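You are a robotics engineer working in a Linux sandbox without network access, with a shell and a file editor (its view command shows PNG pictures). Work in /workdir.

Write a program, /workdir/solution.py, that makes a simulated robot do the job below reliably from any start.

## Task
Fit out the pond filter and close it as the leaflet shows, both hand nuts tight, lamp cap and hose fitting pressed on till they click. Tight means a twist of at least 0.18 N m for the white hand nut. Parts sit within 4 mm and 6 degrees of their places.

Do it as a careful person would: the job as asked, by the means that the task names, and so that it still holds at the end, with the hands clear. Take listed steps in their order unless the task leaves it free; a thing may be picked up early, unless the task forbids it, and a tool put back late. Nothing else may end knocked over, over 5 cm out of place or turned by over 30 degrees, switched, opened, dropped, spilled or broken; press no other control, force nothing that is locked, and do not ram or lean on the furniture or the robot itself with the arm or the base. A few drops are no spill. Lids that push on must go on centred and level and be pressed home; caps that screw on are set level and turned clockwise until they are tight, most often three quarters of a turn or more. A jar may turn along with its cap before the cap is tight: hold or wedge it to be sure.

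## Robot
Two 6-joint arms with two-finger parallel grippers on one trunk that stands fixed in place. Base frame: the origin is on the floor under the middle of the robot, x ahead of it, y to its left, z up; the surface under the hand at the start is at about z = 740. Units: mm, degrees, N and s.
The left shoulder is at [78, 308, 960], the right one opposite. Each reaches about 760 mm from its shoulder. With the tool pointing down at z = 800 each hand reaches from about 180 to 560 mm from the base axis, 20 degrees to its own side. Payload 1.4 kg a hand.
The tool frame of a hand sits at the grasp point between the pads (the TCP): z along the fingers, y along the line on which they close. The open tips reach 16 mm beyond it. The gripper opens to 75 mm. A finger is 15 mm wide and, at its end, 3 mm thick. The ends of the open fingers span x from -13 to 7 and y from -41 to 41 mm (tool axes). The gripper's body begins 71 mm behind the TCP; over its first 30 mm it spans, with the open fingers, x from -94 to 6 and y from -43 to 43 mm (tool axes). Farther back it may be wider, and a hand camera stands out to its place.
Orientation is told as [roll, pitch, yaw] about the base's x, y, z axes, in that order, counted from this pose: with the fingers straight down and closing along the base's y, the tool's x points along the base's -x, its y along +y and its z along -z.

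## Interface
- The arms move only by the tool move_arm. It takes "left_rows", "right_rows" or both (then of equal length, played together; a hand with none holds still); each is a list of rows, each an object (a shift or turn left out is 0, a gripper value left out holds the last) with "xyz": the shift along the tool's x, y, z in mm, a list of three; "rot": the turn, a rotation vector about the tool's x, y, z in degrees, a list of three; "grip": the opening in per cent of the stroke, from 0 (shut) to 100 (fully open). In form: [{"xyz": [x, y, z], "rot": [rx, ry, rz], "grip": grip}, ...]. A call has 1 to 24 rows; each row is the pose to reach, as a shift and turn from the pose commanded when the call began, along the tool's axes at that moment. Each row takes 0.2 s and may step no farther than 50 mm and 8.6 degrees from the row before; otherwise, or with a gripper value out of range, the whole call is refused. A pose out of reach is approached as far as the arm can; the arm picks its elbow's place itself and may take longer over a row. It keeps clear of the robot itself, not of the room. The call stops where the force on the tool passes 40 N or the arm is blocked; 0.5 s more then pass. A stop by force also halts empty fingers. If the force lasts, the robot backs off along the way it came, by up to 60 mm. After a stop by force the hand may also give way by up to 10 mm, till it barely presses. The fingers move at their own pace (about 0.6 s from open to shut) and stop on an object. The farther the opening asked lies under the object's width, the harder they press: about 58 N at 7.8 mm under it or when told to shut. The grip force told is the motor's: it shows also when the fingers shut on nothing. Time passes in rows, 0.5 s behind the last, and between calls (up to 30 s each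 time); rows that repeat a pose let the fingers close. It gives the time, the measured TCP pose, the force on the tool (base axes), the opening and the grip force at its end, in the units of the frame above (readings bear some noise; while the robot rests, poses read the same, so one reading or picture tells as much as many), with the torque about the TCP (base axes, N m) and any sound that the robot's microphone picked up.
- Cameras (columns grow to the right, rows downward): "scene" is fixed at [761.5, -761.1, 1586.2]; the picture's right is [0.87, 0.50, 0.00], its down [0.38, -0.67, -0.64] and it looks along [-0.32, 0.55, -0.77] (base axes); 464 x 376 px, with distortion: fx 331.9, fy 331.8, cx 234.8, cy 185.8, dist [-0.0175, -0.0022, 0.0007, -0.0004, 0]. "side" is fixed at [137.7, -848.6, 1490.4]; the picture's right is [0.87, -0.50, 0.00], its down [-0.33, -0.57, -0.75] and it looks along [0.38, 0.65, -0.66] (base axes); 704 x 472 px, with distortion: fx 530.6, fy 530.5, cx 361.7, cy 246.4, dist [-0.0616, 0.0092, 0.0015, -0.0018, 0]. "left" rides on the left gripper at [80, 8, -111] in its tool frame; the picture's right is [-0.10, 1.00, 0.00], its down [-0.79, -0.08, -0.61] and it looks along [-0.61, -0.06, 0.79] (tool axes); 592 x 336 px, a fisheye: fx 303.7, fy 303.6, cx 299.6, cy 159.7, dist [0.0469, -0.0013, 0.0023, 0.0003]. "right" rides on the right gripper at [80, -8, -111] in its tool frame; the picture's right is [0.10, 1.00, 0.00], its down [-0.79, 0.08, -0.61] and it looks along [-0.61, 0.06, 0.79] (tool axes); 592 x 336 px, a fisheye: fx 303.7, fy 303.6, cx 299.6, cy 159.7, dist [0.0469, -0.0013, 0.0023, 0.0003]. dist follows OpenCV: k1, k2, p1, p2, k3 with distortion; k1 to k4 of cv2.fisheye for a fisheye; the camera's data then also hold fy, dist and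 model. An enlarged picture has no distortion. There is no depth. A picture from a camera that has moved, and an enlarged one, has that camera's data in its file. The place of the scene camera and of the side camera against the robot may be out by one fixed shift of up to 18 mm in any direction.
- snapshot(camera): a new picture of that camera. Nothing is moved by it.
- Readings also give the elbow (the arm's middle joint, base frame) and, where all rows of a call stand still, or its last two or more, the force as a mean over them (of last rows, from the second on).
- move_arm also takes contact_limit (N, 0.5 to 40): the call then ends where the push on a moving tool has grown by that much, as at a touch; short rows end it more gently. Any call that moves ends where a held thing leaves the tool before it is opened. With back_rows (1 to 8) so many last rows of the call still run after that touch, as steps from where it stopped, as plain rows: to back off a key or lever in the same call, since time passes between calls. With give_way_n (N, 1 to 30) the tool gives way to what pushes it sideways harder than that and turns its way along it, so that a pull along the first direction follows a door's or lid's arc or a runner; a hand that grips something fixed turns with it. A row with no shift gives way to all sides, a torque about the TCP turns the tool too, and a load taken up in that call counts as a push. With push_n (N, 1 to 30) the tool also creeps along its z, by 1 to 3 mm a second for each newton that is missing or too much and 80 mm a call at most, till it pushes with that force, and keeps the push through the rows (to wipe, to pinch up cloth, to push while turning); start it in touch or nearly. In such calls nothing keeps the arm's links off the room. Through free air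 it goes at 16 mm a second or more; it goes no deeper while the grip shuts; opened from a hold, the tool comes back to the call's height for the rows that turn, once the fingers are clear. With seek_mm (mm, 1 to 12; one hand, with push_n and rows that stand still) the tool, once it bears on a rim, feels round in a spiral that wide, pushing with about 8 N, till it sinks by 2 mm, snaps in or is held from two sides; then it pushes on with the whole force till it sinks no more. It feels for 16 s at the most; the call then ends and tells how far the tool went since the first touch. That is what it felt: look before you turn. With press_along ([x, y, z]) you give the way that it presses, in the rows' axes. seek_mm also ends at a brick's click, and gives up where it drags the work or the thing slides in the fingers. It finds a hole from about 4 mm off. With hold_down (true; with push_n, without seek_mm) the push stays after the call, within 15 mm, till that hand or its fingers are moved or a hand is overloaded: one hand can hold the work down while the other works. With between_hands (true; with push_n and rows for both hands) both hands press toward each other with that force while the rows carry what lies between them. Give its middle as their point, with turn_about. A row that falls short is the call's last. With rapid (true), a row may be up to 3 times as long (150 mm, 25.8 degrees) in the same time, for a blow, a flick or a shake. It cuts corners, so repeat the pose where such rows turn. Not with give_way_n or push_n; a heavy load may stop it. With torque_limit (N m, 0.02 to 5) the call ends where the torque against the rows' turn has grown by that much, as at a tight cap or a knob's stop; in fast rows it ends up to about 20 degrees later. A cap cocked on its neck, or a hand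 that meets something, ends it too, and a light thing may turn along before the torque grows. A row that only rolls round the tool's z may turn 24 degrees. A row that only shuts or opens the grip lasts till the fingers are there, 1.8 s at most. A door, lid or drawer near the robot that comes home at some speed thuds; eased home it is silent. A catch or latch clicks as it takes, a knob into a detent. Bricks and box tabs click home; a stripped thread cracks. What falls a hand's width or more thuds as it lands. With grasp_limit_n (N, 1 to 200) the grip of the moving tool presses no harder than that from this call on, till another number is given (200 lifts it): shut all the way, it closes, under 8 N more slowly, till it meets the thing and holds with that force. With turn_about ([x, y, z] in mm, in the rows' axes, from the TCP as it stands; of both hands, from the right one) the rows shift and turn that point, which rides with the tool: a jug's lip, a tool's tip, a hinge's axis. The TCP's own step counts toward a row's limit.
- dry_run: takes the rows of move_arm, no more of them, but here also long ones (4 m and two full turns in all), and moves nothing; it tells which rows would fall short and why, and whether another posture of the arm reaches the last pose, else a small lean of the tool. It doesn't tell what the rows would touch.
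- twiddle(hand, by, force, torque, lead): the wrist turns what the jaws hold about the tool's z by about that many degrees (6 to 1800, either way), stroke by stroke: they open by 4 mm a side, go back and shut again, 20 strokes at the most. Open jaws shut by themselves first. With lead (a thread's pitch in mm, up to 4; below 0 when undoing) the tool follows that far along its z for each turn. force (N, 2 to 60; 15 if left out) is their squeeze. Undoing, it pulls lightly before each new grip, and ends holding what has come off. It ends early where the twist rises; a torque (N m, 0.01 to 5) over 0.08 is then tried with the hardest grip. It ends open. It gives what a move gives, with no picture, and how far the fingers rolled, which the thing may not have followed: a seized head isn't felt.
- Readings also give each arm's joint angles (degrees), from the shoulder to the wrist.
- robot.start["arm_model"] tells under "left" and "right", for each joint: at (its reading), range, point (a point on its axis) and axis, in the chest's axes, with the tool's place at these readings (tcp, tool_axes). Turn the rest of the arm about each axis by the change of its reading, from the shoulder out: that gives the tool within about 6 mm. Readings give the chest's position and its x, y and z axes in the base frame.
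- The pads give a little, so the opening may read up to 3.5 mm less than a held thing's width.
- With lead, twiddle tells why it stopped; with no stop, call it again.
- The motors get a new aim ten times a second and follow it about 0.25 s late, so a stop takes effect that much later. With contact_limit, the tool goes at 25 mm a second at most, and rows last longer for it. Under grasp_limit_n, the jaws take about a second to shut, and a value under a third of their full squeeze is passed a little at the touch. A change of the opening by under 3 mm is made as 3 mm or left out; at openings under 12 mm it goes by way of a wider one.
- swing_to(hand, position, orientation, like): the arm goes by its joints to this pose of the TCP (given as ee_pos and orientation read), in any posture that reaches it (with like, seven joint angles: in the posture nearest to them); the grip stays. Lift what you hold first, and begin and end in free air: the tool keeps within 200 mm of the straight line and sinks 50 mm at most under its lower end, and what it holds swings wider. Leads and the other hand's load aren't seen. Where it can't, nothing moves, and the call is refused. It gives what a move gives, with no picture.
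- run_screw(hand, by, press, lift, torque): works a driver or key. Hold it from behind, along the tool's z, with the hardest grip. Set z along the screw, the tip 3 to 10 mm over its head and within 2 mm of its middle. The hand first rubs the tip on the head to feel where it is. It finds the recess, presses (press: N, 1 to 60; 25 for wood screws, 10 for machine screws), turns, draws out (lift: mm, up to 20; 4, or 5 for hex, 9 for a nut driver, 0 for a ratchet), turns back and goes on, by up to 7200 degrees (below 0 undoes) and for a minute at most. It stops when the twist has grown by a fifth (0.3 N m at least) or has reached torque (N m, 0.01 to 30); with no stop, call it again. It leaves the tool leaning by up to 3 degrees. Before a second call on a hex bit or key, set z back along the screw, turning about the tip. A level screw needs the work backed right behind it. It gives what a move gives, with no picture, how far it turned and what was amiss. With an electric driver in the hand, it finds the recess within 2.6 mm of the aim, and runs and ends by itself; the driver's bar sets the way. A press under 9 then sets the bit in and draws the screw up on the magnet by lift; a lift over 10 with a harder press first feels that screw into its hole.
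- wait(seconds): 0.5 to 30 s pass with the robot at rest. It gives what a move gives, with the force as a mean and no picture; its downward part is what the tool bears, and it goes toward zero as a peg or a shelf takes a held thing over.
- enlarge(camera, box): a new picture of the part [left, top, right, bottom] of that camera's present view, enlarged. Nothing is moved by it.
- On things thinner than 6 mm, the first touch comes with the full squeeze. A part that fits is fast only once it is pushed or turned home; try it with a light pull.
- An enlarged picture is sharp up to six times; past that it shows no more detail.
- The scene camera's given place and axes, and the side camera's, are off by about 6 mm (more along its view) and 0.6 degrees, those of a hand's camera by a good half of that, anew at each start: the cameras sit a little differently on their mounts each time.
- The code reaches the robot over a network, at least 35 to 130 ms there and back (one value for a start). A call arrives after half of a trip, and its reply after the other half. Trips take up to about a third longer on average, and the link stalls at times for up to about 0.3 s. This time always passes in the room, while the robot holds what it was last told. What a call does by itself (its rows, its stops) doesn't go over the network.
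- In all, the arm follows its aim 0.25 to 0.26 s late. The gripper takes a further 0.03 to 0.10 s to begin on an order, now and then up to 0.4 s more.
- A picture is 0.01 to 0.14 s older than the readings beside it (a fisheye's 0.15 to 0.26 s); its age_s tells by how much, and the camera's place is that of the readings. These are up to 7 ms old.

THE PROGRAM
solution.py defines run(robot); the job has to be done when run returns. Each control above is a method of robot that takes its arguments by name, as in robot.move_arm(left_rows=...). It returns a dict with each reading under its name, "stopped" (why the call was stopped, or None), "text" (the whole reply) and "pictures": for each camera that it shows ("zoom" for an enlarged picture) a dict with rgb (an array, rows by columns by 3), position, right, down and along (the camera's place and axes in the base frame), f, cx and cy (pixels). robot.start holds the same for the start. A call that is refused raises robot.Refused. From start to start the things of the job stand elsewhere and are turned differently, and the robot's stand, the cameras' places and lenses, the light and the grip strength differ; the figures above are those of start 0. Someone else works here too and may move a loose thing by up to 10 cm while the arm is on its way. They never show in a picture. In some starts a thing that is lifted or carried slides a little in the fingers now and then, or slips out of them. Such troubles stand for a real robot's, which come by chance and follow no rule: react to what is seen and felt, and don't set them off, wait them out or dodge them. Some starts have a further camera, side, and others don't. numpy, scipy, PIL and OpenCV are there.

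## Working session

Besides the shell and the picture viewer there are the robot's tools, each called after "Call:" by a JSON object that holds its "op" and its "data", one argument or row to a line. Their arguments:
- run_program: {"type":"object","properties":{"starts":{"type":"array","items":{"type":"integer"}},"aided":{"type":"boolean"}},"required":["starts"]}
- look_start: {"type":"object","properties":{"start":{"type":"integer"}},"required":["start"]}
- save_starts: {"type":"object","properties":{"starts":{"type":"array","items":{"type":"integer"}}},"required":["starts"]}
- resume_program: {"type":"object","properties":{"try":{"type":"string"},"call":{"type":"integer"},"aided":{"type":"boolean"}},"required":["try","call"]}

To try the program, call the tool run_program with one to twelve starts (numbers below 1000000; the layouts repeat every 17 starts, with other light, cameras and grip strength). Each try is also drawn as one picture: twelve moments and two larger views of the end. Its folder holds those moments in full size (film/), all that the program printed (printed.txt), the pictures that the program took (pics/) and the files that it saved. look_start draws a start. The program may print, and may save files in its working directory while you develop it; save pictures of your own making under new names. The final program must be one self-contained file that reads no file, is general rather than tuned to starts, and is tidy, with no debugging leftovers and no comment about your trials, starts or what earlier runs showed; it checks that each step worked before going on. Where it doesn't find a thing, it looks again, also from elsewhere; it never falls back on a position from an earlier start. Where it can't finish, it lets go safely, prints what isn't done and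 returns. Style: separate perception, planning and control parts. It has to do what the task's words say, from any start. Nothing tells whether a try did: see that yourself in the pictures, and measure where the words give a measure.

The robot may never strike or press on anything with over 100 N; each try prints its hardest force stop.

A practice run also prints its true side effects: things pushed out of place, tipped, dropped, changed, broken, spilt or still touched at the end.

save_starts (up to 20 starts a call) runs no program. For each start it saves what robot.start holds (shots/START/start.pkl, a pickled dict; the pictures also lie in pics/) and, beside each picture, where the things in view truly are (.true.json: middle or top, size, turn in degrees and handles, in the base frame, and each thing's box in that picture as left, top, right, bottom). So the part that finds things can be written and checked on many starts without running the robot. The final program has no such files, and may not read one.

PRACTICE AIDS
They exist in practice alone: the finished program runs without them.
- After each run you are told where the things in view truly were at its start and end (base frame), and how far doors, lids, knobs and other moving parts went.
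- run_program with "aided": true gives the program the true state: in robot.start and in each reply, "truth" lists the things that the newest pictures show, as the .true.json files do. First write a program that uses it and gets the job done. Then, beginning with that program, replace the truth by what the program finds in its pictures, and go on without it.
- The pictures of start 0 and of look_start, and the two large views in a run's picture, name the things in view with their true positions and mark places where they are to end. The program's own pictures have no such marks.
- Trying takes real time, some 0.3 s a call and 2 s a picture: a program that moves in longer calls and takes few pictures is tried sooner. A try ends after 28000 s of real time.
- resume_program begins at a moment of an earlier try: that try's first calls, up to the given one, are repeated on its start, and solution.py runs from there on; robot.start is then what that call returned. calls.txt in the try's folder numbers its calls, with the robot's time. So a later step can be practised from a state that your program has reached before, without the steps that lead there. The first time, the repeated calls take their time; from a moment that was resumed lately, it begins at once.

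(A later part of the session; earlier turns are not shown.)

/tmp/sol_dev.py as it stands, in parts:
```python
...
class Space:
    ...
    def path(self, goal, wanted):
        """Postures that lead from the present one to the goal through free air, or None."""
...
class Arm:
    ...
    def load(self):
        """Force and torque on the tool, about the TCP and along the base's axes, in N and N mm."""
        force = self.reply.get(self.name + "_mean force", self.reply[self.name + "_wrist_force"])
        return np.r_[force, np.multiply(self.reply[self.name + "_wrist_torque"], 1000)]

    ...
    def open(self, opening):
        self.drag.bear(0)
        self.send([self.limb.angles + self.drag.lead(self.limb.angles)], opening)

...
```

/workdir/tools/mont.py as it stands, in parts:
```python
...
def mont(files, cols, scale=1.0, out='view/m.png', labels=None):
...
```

Call:
{"op": "run_program", "data": {
  "starts": [100,101,102,103,104,105,106,107,108,109]
}}

```text
start 100: the program ran to its end; ended at 2240 s after 1133 calls; force stops 0; side effects: none; picture: runs/040_start100/film.png
truly, at the start (base frame, mm): filter tank middle [414.0, -80.0, 804.0], turned -91.0 degrees; yellow divider middle [227.0, -40.0, 792.0], turned -4.0 degrees; white divider middle [271.0, -43.0, 792.0], turned -4.0 degrees; grey standpipe middle [325.0, 127.0, 784.0], turned 135.0 degrees; orange cartridge middle [497.0, 307.0, 786.0], turned -169.0 degrees; purple cartridge middle [343.0, 373.0, 786.0], turned -56.0 degrees; blue filter pad middle [322.0, 205.0, 787.0], turned 96.0 degrees; red filter pad middle [450.0, 105.0, 787.0], turned -90.0 degrees; green filter pad middle [435.0, 151.0, 787.0], turned 93.0 degrees; black filter brush middle [645.0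, 333.0, 786.0], turned 58.0 degrees; black filter brush middle [251.0, 88.0, 786.0], turned 129.0 degrees; black filter brush middle [214.0, 311.0, 786.0], turned 145.0 degrees; green filter lid middle [331.0, -366.0, 755.0], turned -8.0 degrees; ultraviolet lamp middle [240.0, -151.0, 801.0], turned -94.0 degrees; white hand nut middle [543.0, -177.0, 749.0], turned -18.0 degrees; white hand nut middle [340.0, -566.0, 749.0], turned -71.0 degrees
truly, at the end (base frame, mm): filter tank middle [414.0, -80.0, 804.0], turned -91.0 degrees; yellow divider middle [414.0, -16.0, 792.0], turned -91.0 degrees; white divider middle [414.0, -121.0, 792.0], turned -91.0 degrees; grey standpipe middle [412.0, -165.0, 792.0], turned 135.0 degrees; orange cartridge middle [367.0, -164.0, 794.0], turned 147.0 degrees; purple cartridge middle [458.0, -165.0, 794.0], turned -85.0 degrees; blue filter pad middle [414.0, -35.0, 795.0], turned 89.0 degrees; red filter pad middle [414.0, -69.0, 795.0], turned -91.0 degrees; green filter pad middle [414.0, -101.0, 795.0], turned 89.0 degrees; black filter brush middle [415.0, 15.0, 794.0], turned 74.0 degrees; black filter brush middle [370.0, 16.0, 794.0], turned 174.0 degrees; black filter brush middle [460.0, 14.0, 794.0], turned 100.0 degrees; green filter lid middle [413.0, -80.0, 863.0], turned -91.0 degrees; ultraviolet lamp middle [412.0, -163.0, 826.0], turned -15.0 degrees; white hand nut middle [411.0, -222.0, 862.0], turned 50.0 degrees; white hand nut middle [416.0, 62.0, 862.0], turned -1.0 degrees
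Setback with the hose fitting: the hose fitting has not stayed in its place.
The filter is fitted out and closed: both nuts are tight, and cap and fitting have clicked.

start 101: the program ran to its end; ended at 2683 s after 1361 calls; force stops 0; side effects: none; picture: runs/040_start101/film.png
truly, at the start (base frame, mm): filter tank middle [466.0, -63.0, 804.0], turned -93.0 degrees; yellow divider middle [252.0, -13.0, 792.0], turned -9.0 degrees; white divider middle [296.0, -20.0, 792.0], turned -9.0 degrees; grey standpipe middle [603.0, 65.0, 784.0], turned -6.0 degrees; orange cartridge middle [457.0, 486.0, 786.0], turned 90.0 degrees; purple cartridge middle [521.0, 395.0, 786.0], turned 4.0 degrees; blue filter pad middle [422.0, 317.0, 787.0], turned -85.0 degrees; red filter pad middle [530.0, 183.0, 787.0], turned -109.0 degrees; green filter pad middle [399.0, 182.0, 787.0], turned 11.0 degrees; black filter brush middle [274.0, 129.0, 786.0], turned 33.0 degrees; black filter brush middle [663.0, 310.0, 786.0], turned 1.0 degrees; black filter brush middle [242.0, 264.0, 786.0], turned 150.0 degrees; green filter lid middle [433.0, -324.0, 755.0], turned -1.0 degrees; ultraviolet lamp middle [256.0, -125.0, 801.0], turned -99.0 degrees; white hand nut middle [555.0, -447.0, 749.0], turned 53.0 degrees; white hand nut middle [485.0, -491.0, 749.0], turned 94.0 degrees
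truly, at the end (base frame, mm): filter tank middle [466.0, -63.0, 804.0], turned -93.0 degrees; yellow divider middle [469.0, 1.0, 792.0], turned -93.0 degrees; white divider middle [464.0, -104.0, 792.0], turned -93.0 degrees; grey standpipe middle [461.0, -146.0, 792.0], turned -11.0 degrees; orange cartridge middle [417.0, -144.0, 794.0], turned 88.0 degrees; purple cartridge middle [507.0, -150.0, 794.0], turned -105.0 degrees; blue filter pad middle [468.0, -18.0, 795.0], turned -93.0 degrees; red filter pad middle [467.0, -51.0, 795.0], turned -93.0 degrees; green filter pad middle [466.0, -84.0, 795.0], turned -93.0 degrees; black filter brush middle [426.0, 35.0, 794.0], turned 73.0 degrees; black filter brush middle [472.0, 31.0, 794.0], turned 12.0 degrees; black filter brush middle [517.0, 30.0, 794.0], turned 117.0 degrees; green filter lid middle [467.0, -63.0, 863.0], turned -93.0 degrees; ultraviolet lamp middle [462.0, -147.0, 826.0], turned -18.0 degrees; white hand nut middle [474.0, 79.0, 862.0], turned 95.0 degrees; white hand nut middle [458.0, -205.0, 862.0], turned 137.0 degrees
Setback with the yellow divider: stopped in row 5 (right hand): the held thing left the tool; the commanded pose is now the measured one.
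The filter is fitted out and closed: both nuts are tight, and cap and fitting have clicked.

start 102: the program ran to its end; ended at 2813 s after 1413 calls; force stops 0; side effects: none; picture: runs/040_start102/film.png
truly, at the start (base frame, mm): filter tank middle [516.0, -55.0, 804.0], turned -108.0 degrees; yellow divider middle [269.0, 13.0, 792.0], turned 17.0 degrees; white divider middle [311.0, 26.0, 792.0], turned 17.0 degrees; grey standpipe middle [496.0, 177.0, 784.0], turned 92.0 degrees; orange cartridge middle [392.0, 269.0, 786.0], turned -172.0 degrees; purple cartridge middle [364.0, 446.0, 786.0], turned -68.0 degrees; blue filter pad middle [673.0, 272.0, 787.0], turned 38.0 degrees; red filter pad middle [321.0, 204.0, 787.0], turned 13.0 degrees; green filter pad middle [522.0, 237.0, 787.0], turned -98.0 degrees; black filter brush middle [359.0, 355.0, 786.0], turned -10.0 degrees; black filter brush middle [546.0, 425.0, 786.0], turned 0.0 degrees; black filter brush middle [486.0, 302.0, 786.0], turned 152.0 degrees; green filter lid middle [432.0, -351.0, 755.0], turned 2.0 degrees; ultraviolet lamp middle [321.0, -86.0, 801.0], turned -73.0 degrees; white hand nut middle [411.0, -510.0, 749.0], turned 23.0 degrees; white hand nut middle [479.0, -477.0, 749.0], turned 146.0 degrees
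truly, at the end (base frame, mm): filter tank middle [516.0, -55.0, 804.0], turned -107.0 degrees; yellow divider middle [536.0, 6.0, 792.0], turned 72.0 degrees; white divider middle [504.0, -94.0, 792.0], turned -107.0 degrees; grey standpipe middle [490.0, -135.0, 792.0], turned 59.0 degrees; orange cartridge middle [447.0, -121.0, 794.0], turned 95.0 degrees; purple cartridge middle [534.0, -148.0, 794.0], turned 151.0 degrees; blue filter pad middle [530.0, -12.0, 795.0], turned 73.0 degrees; red filter pad middle [519.0, -44.0, 795.0], turned -107.0 degrees; green filter pad middle [510.0, -76.0, 795.0], turned -107.0 degrees; black filter brush middle [544.0, 36.0, 794.0], turned -44.0 degrees; black filter brush middle [501.0, 50.0, 794.0], turned -34.0 degrees; black filter brush middle [588.0, 23.0, 794.0], turned 149.0 degrees; green filter lid middle [517.0, -54.0, 863.0], turned -107.0 degrees; ultraviolet lamp middle [492.0, -135.0, 826.0], turned -64.0 degrees; white hand nut middle [473.0, -190.0, 862.0], turned 87.0 degrees; white hand nut middle [558.0, 81.0, 862.0], turned 170.0 degrees
Setback with the green pad: stopped in row 7 (left hand): the held thing left the tool; the commanded pose is now the measured one.
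Setback with the lid: the lid is not where it was.
The filter is fitted out and closed: both nuts are tight, and cap and fitting have clicked.

start 103: the program ran to its end; ended at 2348 s after 1172 calls; force stops 0; side effects: none; picture: runs/040_start103/film.png
truly, at the start (base frame, mm): filter tank middle [472.0, -8.0, 804.0], turned -80.0 degrees; yellow divider middle [238.0, 18.0, 792.0], turned 15.0 degrees; white divider middle [280.0, 29.0, 792.0], turned 15.0 degrees; grey standpipe middle [301.0, 144.0, 784.0], turned -103.0 degrees; orange cartridge middle [624.0, 225.0, 786.0], turned -105.0 degrees; purple cartridge middle [568.0, 427.0, 786.0], turned -147.0 degrees; blue filter pad middle [444.0, 459.0, 787.0], turned -19.0 degrees; red filter pad middle [499.0, 234.0, 787.0], turned -91.0 degrees; green filter pad middle [248.0, 355.0, 787.0], turned -164.0 degrees; black filter brush middle [570.0, 304.0, 786.0], turned -131.0 degrees; black filter brush middle [387.0, 222.0, 786.0], turned -32.0 degrees; black filter brush middle [284.0, 225.0, 786.0], turned 27.0 degrees; green filter lid middle [479.0, -291.0, 755.0], turned -1.0 degrees; ultraviolet lamp middle [286.0, -83.0, 801.0], turned -75.0 degrees; white hand nut middle [275.0, -427.0, 749.0], turned 146.0 degrees; white hand nut middle [374.0, -419.0, 749.0], turned -166.0 degrees
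truly, at the end (base frame, mm): filter tank middle [472.0, -8.0, 804.0], turned -81.0 degrees; yellow divider middle [462.0, 55.0, 792.0], turned 99.0 degrees; white divider middle [478.0, -49.0, 792.0], turned -81.0 degrees; grey standpipe middle [486.0, -91.0, 792.0], turned -96.0 degrees; orange cartridge middle [441.0, -99.0, 794.0], turned -173.0 degrees; purple cartridge middle [530.0, -84.0, 794.0], turned 112.0 degrees; blue filter pad middle [463.0, 36.0, 795.0], turned -81.0 degrees; red filter pad middle [470.0, 4.0, 795.0], turned -81.0 degrees; green filter pad middle [476.0, -29.0, 795.0], turned -81.0 degrees; black filter brush middle [501.0, 93.0, 794.0], turned -124.0 degrees; black filter brush middle [411.0, 79.0, 794.0], turned -10.0 degrees; black filter brush middle [456.0, 86.0, 794.0], turned -27.0 degrees; green filter lid middle [471.0, -7.0, 863.0], turned -81.0 degrees; ultraviolet lamp middle [486.0, -90.0, 826.0], turned 89.0 degrees; white hand nut middle [495.0, -148.0, 862.0], turned -112.0 degrees; white hand nut middle [448.0, 132.0, 862.0], turned -136.0 degrees
Setback with the lamp: stopped in row 5 (right hand): the held thing left the tool; the commanded pose is now the measured one.
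Setback with the hose fitting: the hose fitting is not where it was.
The filter is fitted out and closed: both nuts are tight, and cap and fitting have clicked.

start 104: the program ran to its end; ended at 3239 s after 1656 calls; force stops 0; side effects: none; picture: runs/040_start104/film.png
truly, at the start (base frame, mm): filter tank middle [533.0, 47.0, 804.0], turned 79.0 degrees; yellow divider middle [337.0, 151.0, 792.0], turned -14.0 degrees; white divider middle [380.0, 140.0, 792.0], turned -14.0 degrees; grey standpipe middle [339.0, 487.0, 784.0], turned 161.0 degrees; orange cartridge middle [264.0, 446.0, 786.0], turned 39.0 degrees; purple cartridge middle [350.0, 361.0, 786.0], turned -19.0 degrees; blue filter pad middle [727.0, 326.0, 787.0], turned -79.0 degrees; red filter pad middle [471.0, 269.0, 787.0], turned -85.0 degrees; green filter pad middle [500.0, 341.0, 787.0], turned -99.0 degrees; black filter brush middle [489.0, 428.0, 786.0], turned 120.0 degrees; black filter brush middle [619.0, 482.0, 786.0], turned 98.0 degrees; black filter brush middle [444.0, 515.0, 786.0], turned -38.0 degrees; green filter lid middle [446.0, -220.0, 755.0], turned 1.0 degrees; ultraviolet lamp middle [330.0, 39.0, 801.0], turned -104.0 degrees; white hand nut middle [401.0, -378.0, 749.0], turned -71.0 degrees; white hand nut middle [257.0, -421.0, 749.0], turned 68.0 degrees
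truly, at the end (base frame, mm): filter tank middle [532.0, 48.0, 804.0], turned 79.0 degrees; yellow divider middle [520.0, -15.0, 792.0], turned -101.0 degrees; white divider middle [541.0, 88.0, 792.0], turned 79.0 degrees; grey standpipe middle [549.0, 130.0, 792.0], turned 134.0 degrees; orange cartridge middle [593.0, 121.0, 794.0], turned -47.0 degrees; purple cartridge middle [504.0, 139.0, 794.0], turned -46.0 degrees; blue filter pad middle [524.0, 4.0, 795.0], turned -101.0 degrees; red filter pad middle [529.0, 36.0, 795.0], turned -101.0 degrees; green filter pad middle [536.0, 69.0, 795.0], turned -101.0 degrees; black filter brush middle [558.0, -55.0, 794.0], turned 92.0 degrees; black filter brush middle [469.0, -37.0, 794.0], turned 71.0 degrees; black filter brush middle [513.0, -46.0, 794.0], turned -96.0 degrees; green filter lid middle [531.0, 49.0, 863.0], turned 79.0 degrees; ultraviolet lamp middle [547.0, 130.0, 826.0], turned 122.0 degrees; white hand nut middle [559.0, 187.0, 862.0], turned 122.0 degrees; white hand nut middle [504.0, -91.0, 862.0], turned -134.0 degrees
Setback with the nut 2: the nut 2 does not go in.
Setback in tightening the nut 2: the fingers don't get to the nut 2.
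Setback with the hose fitting: the hose fitting is not where it was.
Setback with the hose fitting: the hose fitting is not where it was.
The filter is fitted out and closed: both nuts are tight, and cap and fitting have clicked.

start 105: the program ran to its end; ended at 2275 s after 1105 calls; force stops 0; side effects: none; picture: runs/040_start105/film.png
truly, at the start (base frame, mm): filter tank middle [421.0, 44.0, 804.0], turned -99.0 degrees; yellow divider middle [208.0, 119.0, 792.0], turned -10.0 degrees; white divider middle [251.0, 111.0, 792.0], turned -10.0 degrees; grey standpipe middle [570.0, 69.0, 784.0], turned 151.0 degrees; orange cartridge middle [390.0, 393.0, 786.0], turned -138.0 degrees; purple cartridge middle [484.0, 471.0, 786.0], turned 145.0 degrees; blue filter pad middle [647.0, 443.0, 787.0], turned -178.0 degrees; red filter pad middle [503.0, 263.0, 787.0], turned -86.0 degrees; green filter pad middle [513.0, 392.0, 787.0], turned -97.0 degrees; black filter brush middle [201.0, 255.0, 786.0], turned -102.0 degrees; black filter brush middle [253.0, 382.0, 786.0], turned -47.0 degrees; black filter brush middle [220.0, 455.0, 786.0], turned -140.0 degrees; green filter lid middle [410.0, -222.0, 755.0], turned 0.0 degrees; ultraviolet lamp middle [209.0, 7.0, 801.0], turned -100.0 degrees; white hand nut middle [276.0, -407.0, 749.0], turned -124.0 degrees; white hand nut middle [501.0, -357.0, 749.0], turned 172.0 degrees
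truly, at the end (base frame, mm): filter tank middle [421.0, 44.0, 804.0], turned -99.0 degrees; yellow divider middle [431.0, 108.0, 792.0], turned 81.0 degrees; white divider middle [415.0, 4.0, 792.0], turned -99.0 degrees; grey standpipe middle [407.0, -38.0, 792.0], turned 128.0 degrees; orange cartridge middle [363.0, -31.0, 794.0], turned -164.0 degrees; purple cartridge middle [452.0, -46.0, 794.0], turned 120.0 degrees; blue filter pad middle [429.0, 89.0, 795.0], turned 81.0 degrees; red filter pad middle [424.0, 56.0, 795.0], turned -99.0 degrees; green filter pad middle [419.0, 22.0, 795.0], turned -99.0 degrees; black filter brush middle [392.0, 146.0, 794.0], turned -143.0 degrees; black filter brush middle [436.0, 139.0, 794.0], turned -133.0 degrees; black filter brush middle [480.0, 131.0, 794.0], turned 164.0 degrees; green filter lid middle [422.0, 45.0, 863.0], turned -99.0 degrees; ultraviolet lamp middle [408.0, -38.0, 826.0], turned -38.0 degrees; white hand nut middle [444.0, 185.0, 862.0], turned -89.0 degrees; white hand nut middle [398.0, -96.0, 862.0], turned 176.0 degrees
The filter is fitted out and closed: both nuts are tight, and cap and fitting have clicked.

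start 106: the program ran to its end; ended at 3155 s after 1735 calls; force stops 0; side effects: none; picture: runs/040_start106/film.png
truly, at the start (base frame, mm): filter tank middle [458.0, 36.0, 804.0], turned -86.0 degrees; yellow divider middle [262.0, 44.0, 792.0], turned -1.0 degrees; white divider middle [306.0, 43.0, 792.0], turned -1.0 degrees; grey standpipe middle [582.0, 45.0, 784.0], turned 109.0 degrees; orange cartridge middle [568.0, 268.0, 786.0], turned 80.0 degrees; purple cartridge middle [736.0, 430.0, 786.0], turned 41.0 degrees; blue filter pad middle [298.0, 432.0, 787.0], turned 23.0 degrees; red filter pad middle [441.0, 263.0, 787.0], turned -65.0 degrees; green filter pad middle [436.0, 523.0, 787.0], turned 23.0 degrees; black filter brush middle [637.0, 378.0, 786.0], turned -2.0 degrees; black filter brush middle [258.0, 180.0, 786.0], turned 85.0 degrees; black filter brush middle [430.0, 358.0, 786.0], turned -18.0 degrees; green filter lid middle [460.0, -222.0, 755.0], turned 0.0 degrees; ultraviolet lamp middle [280.0, -67.0, 801.0], turned -91.0 degrees; white hand nut middle [474.0, -351.0, 749.0], turned -85.0 degrees; white hand nut middle [690.0, -384.0, 749.0], turned 73.0 degrees
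truly, at the end (base frame, mm): filter tank middle [459.0, 36.0, 804.0], turned -86.0 degrees; yellow divider middle [456.0, 100.0, 792.0], turned 94.0 degrees; white divider middle [461.0, -5.0, 792.0], turned -86.0 degrees; grey standpipe middle [465.0, -48.0, 792.0], turned 82.0 degrees; orange cartridge middle [420.0, -51.0, 794.0], turned 69.0 degrees; purple cartridge middle [510.0, -45.0, 794.0], turned -105.0 degrees; blue filter pad middle [456.0, 81.0, 795.0], turned -87.0 degrees; red filter pad middle [459.0, 48.0, 795.0], turned -86.0 degrees; green filter pad middle [461.0, 15.0, 795.0], turned -86.0 degrees; black filter brush middle [407.0, 128.0, 794.0], turned 2.0 degrees; black filter brush middle [497.0, 134.0, 794.0], turned 118.0 degrees; black filter brush middle [452.0, 131.0, 794.0], turned -91.0 degrees; green filter lid middle [459.0, 36.0, 863.0], turned -86.0 degrees; ultraviolet lamp middle [464.0, -49.0, 826.0], turned -71.0 degrees; white hand nut middle [469.0, -106.0, 862.0], turned -61.0 degrees; white hand nut middle [449.0, 178.0, 862.0], turned 100.0 degrees
Setback with the purple cartridge: the purple cartridge can't be seen in the hand.
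Setback with the hose fitting: the hose fitting has not stayed in its place.
Setback with the lid: the lid is not where it was.
Setback in tightening the nut 1: the nut 1 does not get tight.
The filter is fitted out and closed: both nuts are tight, and cap and fitting have clicked.

start 107: the program ran to its end; ended at 2321 s after 1140 calls; force stops 0; side effects: none; picture: runs/040_start107/film.png
truly, at the start (base frame, mm): filter tank middle [420.0, 50.0, 804.0], turned -90.0 degrees; yellow divider middle [233.0, 17.0, 792.0], turned -9.0 degrees; white divider middle [277.0, 10.0, 792.0], turned -9.0 degrees; grey standpipe middle [343.0, 283.0, 784.0], turned -109.0 degrees; orange cartridge middle [526.0, 537.0, 786.0], turned -107.0 degrees; purple cartridge middle [235.0, 265.0, 786.0], turned -137.0 degrees; blue filter pad middle [499.0, 343.0, 787.0], turned -59.0 degrees; red filter pad middle [561.0, 123.0, 787.0], turned -168.0 degrees; green filter pad middle [405.0, 513.0, 787.0], turned -88.0 degrees; black filter brush middle [609.0, 432.0, 786.0], turned -51.0 degrees; black filter brush middle [236.0, 390.0, 786.0], turned 140.0 degrees; black filter brush middle [390.0, 384.0, 786.0], turned -164.0 degrees; green filter lid middle [410.0, -222.0, 755.0], turned 0.0 degrees; ultraviolet lamp middle [237.0, -95.0, 801.0], turned -99.0 degrees; white hand nut middle [392.0, -347.0, 749.0], turned -115.0 degrees; white hand nut middle [637.0, -291.0, 749.0], turned -148.0 degrees
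truly, at the end (base frame, mm): filter tank middle [420.0, 50.0, 804.0], turned -91.0 degrees; yellow divider middle [420.0, 114.0, 792.0], turned 89.0 degrees; white divider middle [419.0, 8.0, 792.0], turned -90.0 degrees; grey standpipe middle [419.0, -35.0, 792.0], turned 167.0 degrees; orange cartridge middle [374.0, -34.0, 794.0], turned -139.0 degrees; purple cartridge middle [464.0, -35.0, 794.0], turned 145.0 degrees; blue filter pad middle [421.0, 94.0, 795.0], turned -91.0 degrees; red filter pad middle [420.0, 61.0, 795.0], turned -91.0 degrees; green filter pad middle [420.0, 28.0, 795.0], turned -91.0 degrees; black filter brush middle [420.0, 145.0, 794.0], turned 18.0 degrees; black filter brush middle [465.0, 145.0, 794.0], turned 90.0 degrees; green filter lid middle [420.0, 50.0, 863.0], turned -91.0 degrees; ultraviolet lamp middle [419.0, -34.0, 826.0], turned -1.0 degrees; white hand nut middle [418.0, -92.0, 862.0], turned -81.0 degrees; white hand nut middle [421.0, 192.0, 862.0], turned -42.0 degrees; purple lamp cap middle [419.0, -34.0, 869.0], turned 123.0 degrees
Setback with the standpipe: stopped in row 6 (left hand): the held thing left the tool; the commanded pose is now the measured one.
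Setback with the nut 1: the nut 1 is not where it was.
Setback with the nut 1: the nut 1 has not stayed in its place.
The filter is fitted out and closed: both nuts are tight, and cap and fitting have clicked.

start 108: the program ran to its end; ended at 2287 s after 1120 calls; force stops 0; side effects: none; picture: runs/040_start108/film.png
truly, at the start (base frame, mm): filter tank middle [481.0, -54.0, 804.0], turned -91.0 degrees; yellow divider middle [258.0, 19.0, 792.0], turned 31.0 degrees; white divider middle [295.0, 42.0, 792.0], turned 31.0 degrees; grey standpipe middle [608.0, 69.0, 784.0], turned 35.0 degrees; orange cartridge middle [483.0, 418.0, 786.0], turned -65.0 degrees; purple cartridge middle [257.0, 313.0, 786.0], turned -115.0 degrees; blue filter pad middle [406.0, 260.0, 787.0], turned -93.0 degrees; red filter pad middle [491.0, 163.0, 787.0], turned 95.0 degrees; green filter pad middle [618.0, 398.0, 787.0], turned 155.0 degrees; black filter brush middle [400.0, 408.0, 786.0], turned 147.0 degrees; black filter brush middle [302.0, 177.0, 786.0], turned -16.0 degrees; black filter brush middle [604.0, 241.0, 786.0], turned -164.0 degrees; green filter lid middle [438.0, -326.0, 755.0], turned 0.0 degrees; ultraviolet lamp middle [332.0, -64.0, 801.0], turned -59.0 degrees; white hand nut middle [467.0, -510.0, 749.0], turned -147.0 degrees; white hand nut middle [448.0, -594.0, 749.0], turned -39.0 degrees
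truly, at the end (base frame, mm): filter tank middle [481.0, -53.0, 804.0], turned -91.0 degrees; yellow divider middle [483.0, 11.0, 792.0], turned 88.0 degrees; white divider middle [481.0, -95.0, 792.0], turned -92.0 degrees; grey standpipe middle [478.0, -137.0, 792.0], turned -43.0 degrees; orange cartridge middle [434.0, -136.0, 794.0], turned 129.0 degrees; purple cartridge middle [524.0, -139.0, 794.0], turned 152.0 degrees; blue filter pad middle [483.0, -9.0, 795.0], turned -92.0 degrees; red filter pad middle [481.0, -41.0, 795.0], turned 88.0 degrees; green filter pad middle [480.0, -75.0, 795.0], turned 89.0 degrees; black filter brush middle [484.0, 41.0, 794.0], turned 130.0 degrees; black filter brush middle [529.0, 41.0, 794.0], turned 12.0 degrees; black filter brush middle [438.0, 43.0, 794.0], turned -167.0 degrees; green filter lid middle [480.0, -53.0, 863.0], turned -92.0 degrees; ultraviolet lamp middle [478.0, -136.0, 826.0], turned 89.0 degrees; white hand nut middle [485.0, 89.0, 862.0], turned -85.0 degrees; white hand nut middle [477.0, -195.0, 862.0], turned 6.0 degrees
The filter is fitted out and closed: both nuts are tight, and cap and fitting have clicked.

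start 109: the program ran to its end; ended at 2364 s after 1183 calls; force stops 0; side effects: none; picture: runs/040_start109/film.png
truly, at the start (base frame, mm): filter tank middle [409.0, 46.0, 804.0], turned -87.0 degrees; yellow divider middle [212.0, 75.0, 792.0], turned -7.0 degrees; white divider middle [256.0, 69.0, 792.0], turned -7.0 degrees; grey standpipe middle [512.0, 274.0, 784.0], turned 79.0 degrees; orange cartridge middle [648.0, 379.0, 786.0], turned -154.0 degrees; purple cartridge middle [639.0, 288.0, 786.0], turned -18.0 degrees; blue filter pad middle [231.0, 318.0, 787.0], turned 3.0 degrees; red filter pad middle [546.0, 446.0, 787.0], turned 10.0 degrees; green filter pad middle [403.0, 495.0, 787.0], turned 104.0 degrees; black filter brush middle [421.0, 261.0, 786.0], turned -35.0 degrees; black filter brush middle [348.0, 262.0, 786.0], turned -92.0 degrees; black filter brush middle [363.0, 361.0, 786.0], turned -86.0 degrees; green filter lid middle [410.0, -272.0, 755.0], turned 0.0 degrees; ultraviolet lamp middle [218.0, -37.0, 801.0], turned -97.0 degrees; white hand nut middle [477.0, -428.0, 749.0], turned 66.0 degrees; white hand nut middle [230.0, -409.0, 749.0], turned 118.0 degrees
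truly, at the end (base frame, mm): filter tank middle [409.0, 46.0, 804.0], turned -87.0 degrees; yellow divider middle [406.0, 109.0, 792.0], turned 93.0 degrees; white divider middle [411.0, 5.0, 792.0], turned -87.0 degrees; grey standpipe middle [413.0, -38.0, 792.0], turned -10.0 degrees; orange cartridge middle [369.0, -40.0, 794.0], turned 103.0 degrees; purple cartridge middle [459.0, -36.0, 794.0], turned -15.0 degrees; blue filter pad middle [408.0, 91.0, 795.0], turned -87.0 degrees; red filter pad middle [409.0, 58.0, 795.0], turned -87.0 degrees; green filter pad middle [410.0, 25.0, 795.0], turned 93.0 degrees; black filter brush middle [404.0, 141.0, 794.0], turned -108.0 degrees; black filter brush middle [450.0, 143.0, 794.0], turned -165.0 degrees; black filter brush middle [360.0, 139.0, 794.0], turned -99.0 degrees; green filter lid middle [408.0, 47.0, 863.0], turned -87.0 degrees; ultraviolet lamp middle [412.0, -37.0, 826.0], turned 3.0 degrees; white hand nut middle [402.0, 188.0, 862.0], turned 99.0 degrees; white hand nut middle [416.0, -96.0, 862.0], turned -172.0 degrees
Setback with the orange cartridge: the orange cartridge does not go in.
The filter is fitted out and closed: both nuts are tight, and cap and fitting have clicked.
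```

```bash
cd /workdir; cmp solution.py backups/final_c12a.py && echo same; ls runs/040_start107 runs/040_start107/film; ls runs/040_start107/pics | tail -5; tail -5 runs/040_start107/calls.txt | cut -c1-300; cat runs/040_start106/printed.txt
```

```text
same
runs/040_start107:
calls.txt
film
film.png
pics
printed.txt
solution.py

runs/040_start107/film:
00_0s.png
01_84s.png
02_140s.png
03_219s.png
04_356s.png
05_552s.png
06_844s.png
07_1043s.png
08_1290s.png
09_1590s.png
10_1960s.png
11_2321s.png
982_zoom.png
990_zoom.json
990_zoom.png
998_zoom.json
998_zoom.png
1136 2310.5 s move_arm
1137 2310.6 s enlarge
1138 2311.2 s enlarge
1139 2315.8 s move_arm
1140 2321.1 s move_arm
Setback with the purple cartridge: the purple cartridge can't be seen in the hand.
Setback with the hose fitting: the hose fitting has not stayed in its place.
Setback with the lid: the lid is not where it was.
Setback in tightening the nut 1: the nut 1 does not get tight.
The filter is fitted out and closed: both nuts are tight, and cap and fitting have clicked.
```

View /workdir/runs/040_start107/film.png

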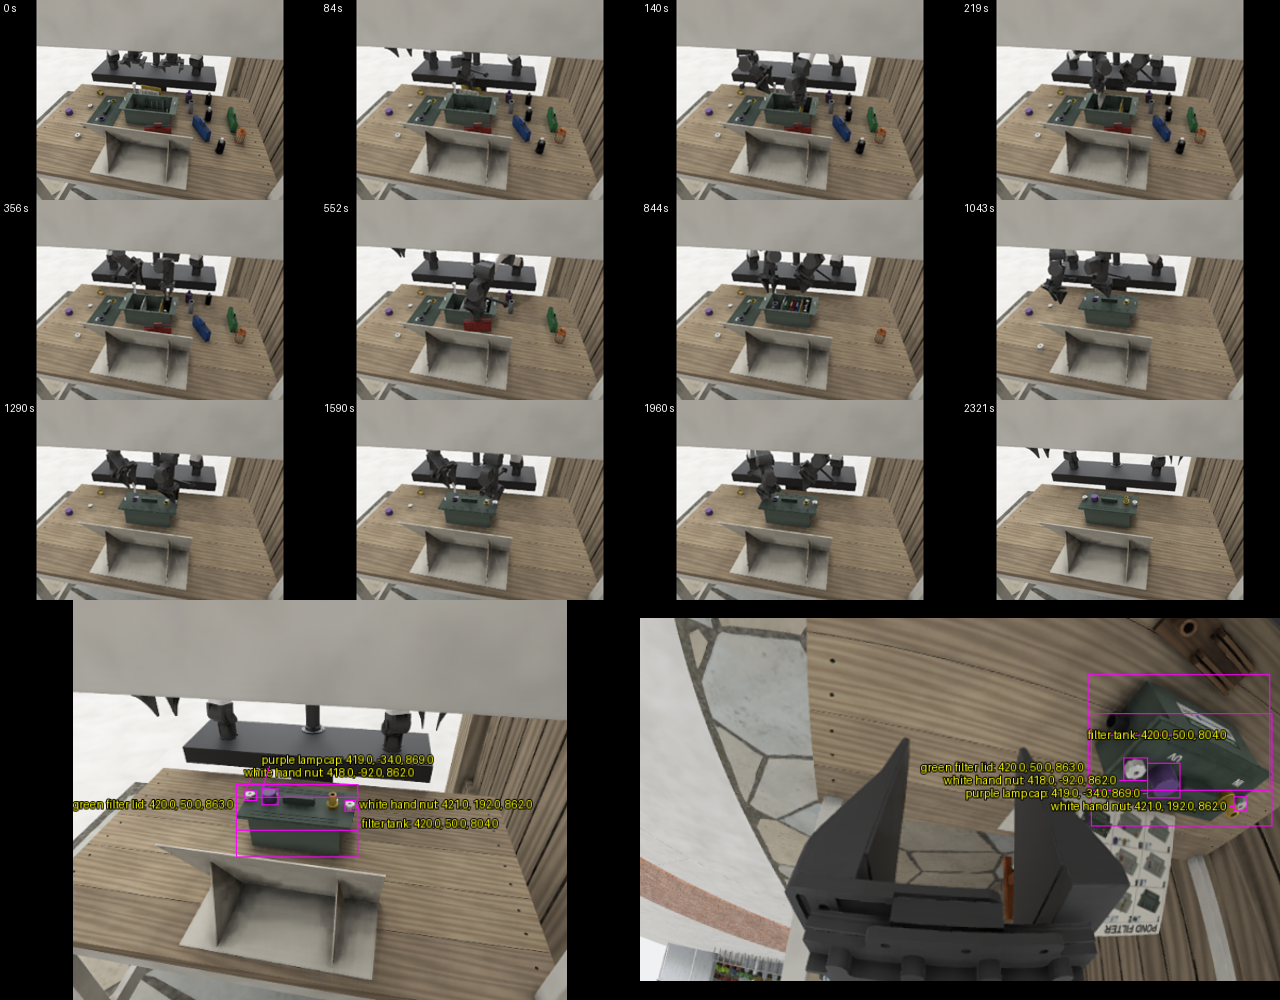

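```bash
cd /workdir; cat > exp/t73.py <<'EOF'
import numpy as np
# end truths of batch 040: tank x, y, yaw; then each part's x, y, z (and yaw for flat parts)
E={
100:((414,-80,-91),dict(yd=(414,-16,792,-91),wd=(414,-121,792,-91),sp=(412,-165,792),oc=(367,-164,794),pc=(458,-165,794),bp=(414,-35,795,89),rp=(414,-69,795,-91),gp=(414,-101,795,89),b=[(415,15,794),(370,16,794),(460,14,794)],lid=(413,-80,863,-91),lamp=(412,-163,826),n=[(411,-222,862),(416,62,862)])),
101:((466,-63,-93),dict(yd=(469,1,792,-93),wd=(464,-104,792,-93),sp=(461,-146,792),oc=(417,-144,794),pc=(507,-150,794),bp=(468,-18,795,-93),rp=(467,-51,795,-93),gp=(466,-84,795,-93),b=[(426,35,794),(472,31,794),(517,30,794)],lid=(467,-63,863,-93),lamp=(462,-147,826),n=[(474,79,862),(458,-205,862)])),
102:((516,-55,-107),dict(yd=(536,6,792,72),wd=(504,-94,792,-107),sp=(490,-135,792),oc=(447,-121,794),pc=(534,-148,794),bp=(530,-12,795,73),rp=(519,-44,795,-107),gp=(510,-76,795,-107),b=[(544,36,794),(501,50,794),(588,23,794)],lid=(517,-54,863,-107),lamp=(492,-135,826),n=[(473,-190,862),(558,81,862)])),
103:((472,-8,-81),dict(yd=(462,55,792,99),wd=(478,-49,792,-81),sp=(486,-91,792),oc=(441,-99,794),pc=(530,-84,794),bp=(463,36,795,-81),rp=(470,4,795,-81),gp=(476,-29,795,-81),b=[(501,93,794),(411,79,794),(456,86,794)],lid=(471,-7,863,-81),lamp=(486,-90,826),n=[(495,-148,862),(448,132,862)])),
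104:((532,48,79),dict(yd=(520,-15,792,-101),wd=(541,88,792,79),sp=(549,130,792),oc=(593,121,794),pc=(504,139,794),bp=(524,4,795,-101),rp=(529,36,795,-101),gp=(536,69,795,-101),b=[(558,-55,794),(469,-37,794),(513,-46,794)],lid=(531,49,863,79),lamp=(547,130,826),n=[(559,187,862),(504,-91,862)])),
105:((421,44,-99),dict(yd=(431,108,792,81),wd=(415,4,792,-99),sp=(407,-38,792),oc=(363,-31,794),pc=(452,-46,794),bp=(429,89,795,81),rp=(424,56,795,-99),gp=(419,22,795,-99),b=[(392,146,794),(436,139,794),(480,131,794)],lid=(422,45,863,-99),lamp=(408,-38,826),n=[(444,185,862),(398,-96,862)])),
106:((459,36,-86),dict(yd=(456,100,792,94),wd=(461,-5,792,-86),sp=(465,-48,792),oc=(420,-51,794),pc=(510,-45,794),bp=(456,81,795,-87),rp=(459,48,795,-86),gp=(461,15,795,-86),b=[(407,128,794),(497,134,794),(452,131,794)],lid=(459,36,863,-86),lamp=(464,-49,826),n=[(469,-106,862),(449,178,862)])),
107:((420,50,-91),dict(yd=(420,114,792,89),wd=(419,8,792,-90),sp=(419,-35,792),oc=(374,-34,794),pc=(464,-35,794),bp=(421,94,795,-91),rp=(420,61,795,-91),gp=(420,28,795,-91),b=[(420,145,794),(465,145,794)],lid=(420,50,863,-91),lamp=(419,-34,826),n=[(418,-92,862),(421,192,862)])),
108:((481,-53,-91),dict(yd=(483,11,792,88),wd=(481,-95,792,-92),sp=(478,-137,792),oc=(434,-136,794),pc=(524,-139,794),bp=(483,-9,795,-92),rp=(481,-41,795,88),gp=(480,-75,795,89),b=[(484,41,794),(529,41,794),(438,43,794)],lid=(480,-53,863,-92),lamp=(478,-136,826),n=[(485,89,862),(477,-195,862)])),
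109:((409,46,-87),dict(yd=(406,109,792,93),wd=(411,5,792,-87),sp=(413,-38,792),oc=(369,-40,794),pc=(459,-36,794),bp=(408,91,795,-87),rp=(409,58,795,-87),gp=(410,25,795,93),b=[(404,141,794),(450,143,794),(360,139,794)],lid=(408,47,863,-87),lamp=(412,-37,826),n=[(402,188,862),(416,-96,862)]))}
P=dict(yd=[(-64,0,792)],wd=[(41,0,792)],sp=[(84,0,792)],oc=[(84,-45,794)],pc=[(84,45,794)],bp=[(-44.5,0,795)],rp=[(-11.5,0,795)],gp=[(21.5,0,795)],b=[(-95,y,794) for y in(-45,0,45)],lid=[(0,0,863)],lamp=[(84,0,826)],n=[(-142,0,862),(142,0,862)])
for s,((x,y,a),parts) in E.items():
    c,sn=np.cos(np.radians(a)),np.sin(np.radians(a)); worst=(0,''); wy=0
    for k,v in parts.items():
        for p in v if isinstance(v,list) else [v]:
            l=np.array([c*(p[0]-x)+sn*(p[1]-y),-sn*(p[0]-x)+c*(p[1]-y),p[2]])
            worst=max(worst,(round(float(np.linalg.norm(np.array(P[k])-l,axis=1).min()),1),k))
            if len(p)>3: m=360 if k=='lid' else 180; wy=max(wy,abs((p[3]-a+m/2)%m-m/2))
    print(s,'worst mm',worst,'worst deg',wy)
EOF
python3 exp/t73.py
F=""; for s in 100 101 102 103 104 105 106 107 108 109; do F="$F $(ls runs/040_start$s/pics/*_zoom.png | awk -F/ '{split($NF,a,"_"); print a[1]+0, $0}' | sort -n | tail -2 | cut -d' ' -f2 | tr '\n' ' ')"; done; cat tools/mont.py; echo $F | tr ' ' '\n' | head -30; python3 tools/mont.py view/m.png 4 0.6 $F
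```

```text
100 worst mm (1.1, 'yd') worst deg 0
101 worst mm (1.3, 'b') worst deg 0
102 worst mm (1.8, 'oc') worst deg 1.0
103 worst mm (2.0, 'bp') worst deg 0
104 worst mm (1.4, 'lid') worst deg 0
105 worst mm (1.6, 'gp') worst deg 0
106 worst mm (1.5, 'yd') worst deg 1.0
107 worst mm (1.8, 'b') worst deg 1.0
108 worst mm (1.8, 'lamp') worst deg 1.0
109 worst mm (1.7, 'lamp') worst deg 0
import sys, cv2, numpy as np
def mont(files, cols, scale=1.0, out='view/m.png', labels=None):
    ims=[cv2.imread(f) if isinstance(f,str) else f for f in files]
    ims=[cv2.resize(i,None,fx=scale,fy=scale,interpolation=cv2.INTER_CUBIC if scale>1 else cv2.INTER_AREA) for i in ims]
    h=max(i.shape[0] for i in ims); w=max(i.shape[1] for i in ims)
    rows=(len(ims)+cols-1)//cols
    M=np.zeros((rows*h,cols*w,3),np.uint8)
    for k,i in enumerate(ims):
        r,c=divmod(k,cols); M[r*h:r*h+i.shape[0],c*w:c*w+i.shape[1]]=i
        lab=labels[k] if labels else (files[k] if isinstance(files[k],str) else str(k))
        cv2.putText(M,lab[-40:],(c*w+3,r*h+12),cv2.FONT_HERSHEY_SIMPLEX,0.42,(0,255,255),1)
    cv2.imwrite(out,M)
if __name__=='__main__':
    mont(sys.argv[4:],int(sys.argv[2]),float(sys.argv[3]),sys.argv[1])
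runs/040_start100/pics/1196_zoom.png
runs/040_start100/pics/1197_zoom.png
runs/040_start101/pics/1427_zoom.png
runs/040_start101/pics/1428_zoom.png
runs/040_start102/pics/1481_zoom.png
runs/040_start102/pics/1482_zoom.png
runs/040_start103/pics/1236_zoom.png
runs/040_start103/pics/1237_zoom.png
runs/040_start104/pics/1726_zoom.png
runs/040_start104/pics/1727_zoom.png
runs/040_start105/pics/1168_zoom.png
runs/040_start105/pics/1169_zoom.png
runs/040_start106/pics/1806_zoom.png
runs/040_start106/pics/1807_zoom.png
runs/040_start107/pics/1204_zoom.png
runs/040_start107/pics/1205_zoom.png
runs/040_start108/pics/1185_zoom.png
runs/040_start108/pics/1186_zoom.png
runs/040_start109/pics/1247_zoom.png
runs/040_start109/pics/1248_zoom.png
```

View /workdir/view/m.png

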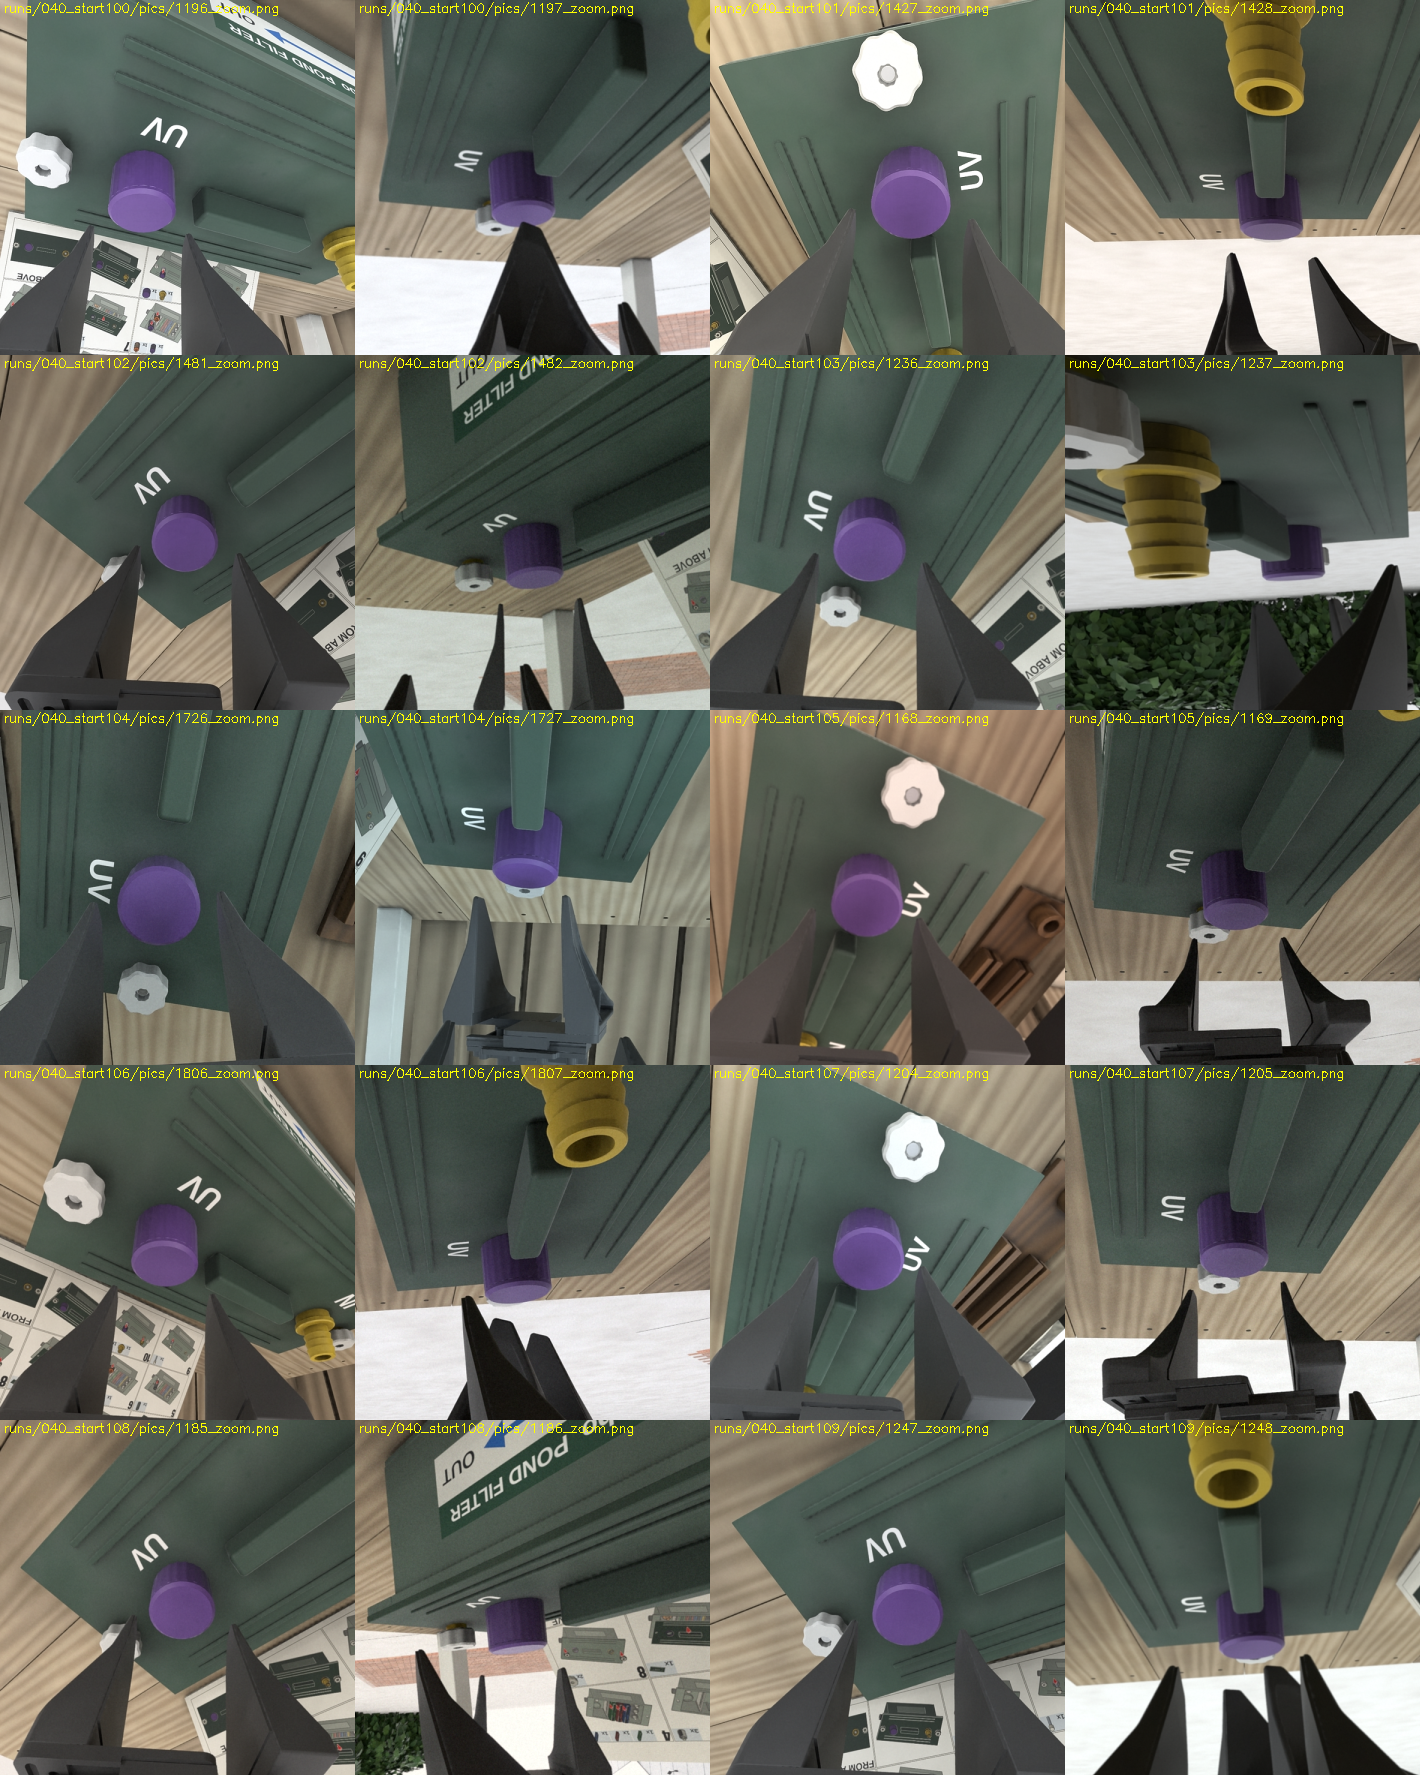

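```bash
cd /workdir; cat > exp/t74.py <<'EOF'
import sys,glob,cv2,json,numpy as np; sys.path[:0]=['tools']
from mont import mont
def pics(s): return sorted(glob.glob(f'runs/040_start{s}/pics/*_zoom.png'),key=lambda f:int(f.split('/')[-1].split('_')[0]))
def nearest(s,point,lo=0,hi=1e9,maxd=330,minz=0):
    out=[]
    for f in pics(s):
        n=int(f.split('/')[-1].split('_')[0])
        if not lo<=n<=hi: continue
        j=json.load(open(f[:-4]+'.json')); j=j.get('camera',j) if isinstance(j.get('camera'),dict) else j
        d=np.subtract(point,j['position']); l=np.array([d@j['right'],d@j['down'],d@j['along']])
        if l[2]<30 or np.linalg.norm(d)>maxd or j['position'][2]<minz: continue
        u=l[:2]/l[2]*j['f']+(j['cx'],j['cy'])
        if 70<u.min() and u.max()<520: out.append((n,f,u,j['f']/l[2]))
    return out
def crop(e,mm=60,size=260):
    n,f,u,k=e; im=cv2.imread(f); h=mm*k
    M=np.array([[-size/(2*h),0,size/2+u[0]*size/(2*h)],[0,-size/(2*h),size/2+u[1]*size/(2*h)]])
    return cv2.warpAffine(im,M,(size,size),flags=cv2.INTER_CUBIC)
T={100:(414,-80,-91),101:(466,-63,-93),102:(516,-55,-107),103:(472,-8,-81),104:(532,48,79),105:(421,44,-99),106:(459,36,-86),107:(420,50,-91),108:(481,-53,-91),109:(409,46,-87)}
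def world(s,x,y,z):
    a=np.radians(T[s][2]); return np.array([T[s][0]+x*np.cos(a)-y*np.sin(a),T[s][1]+x*np.sin(a)+y*np.cos(a),z])
if __name__=='__main__':
    ims,lab=[],[]
    for s in T:
        for e in nearest(s,world(s,-95,0,875))[-2:]: ims.append(crop(e)); lab.append(f'{s} {e[0]}')
    mont(ims,5,1,'view/m.png',lab)
    E=nearest(107,world(107,-95,0,835),380,620,420,900); E=E[::max(1,len(E)//8)][:10]
    mont([crop(e,110,280) for e in E],5,1,'view/n.png',[str(e[0]) for e in E])
EOF
python3 exp/t74.py
```

```text
(no output)
```

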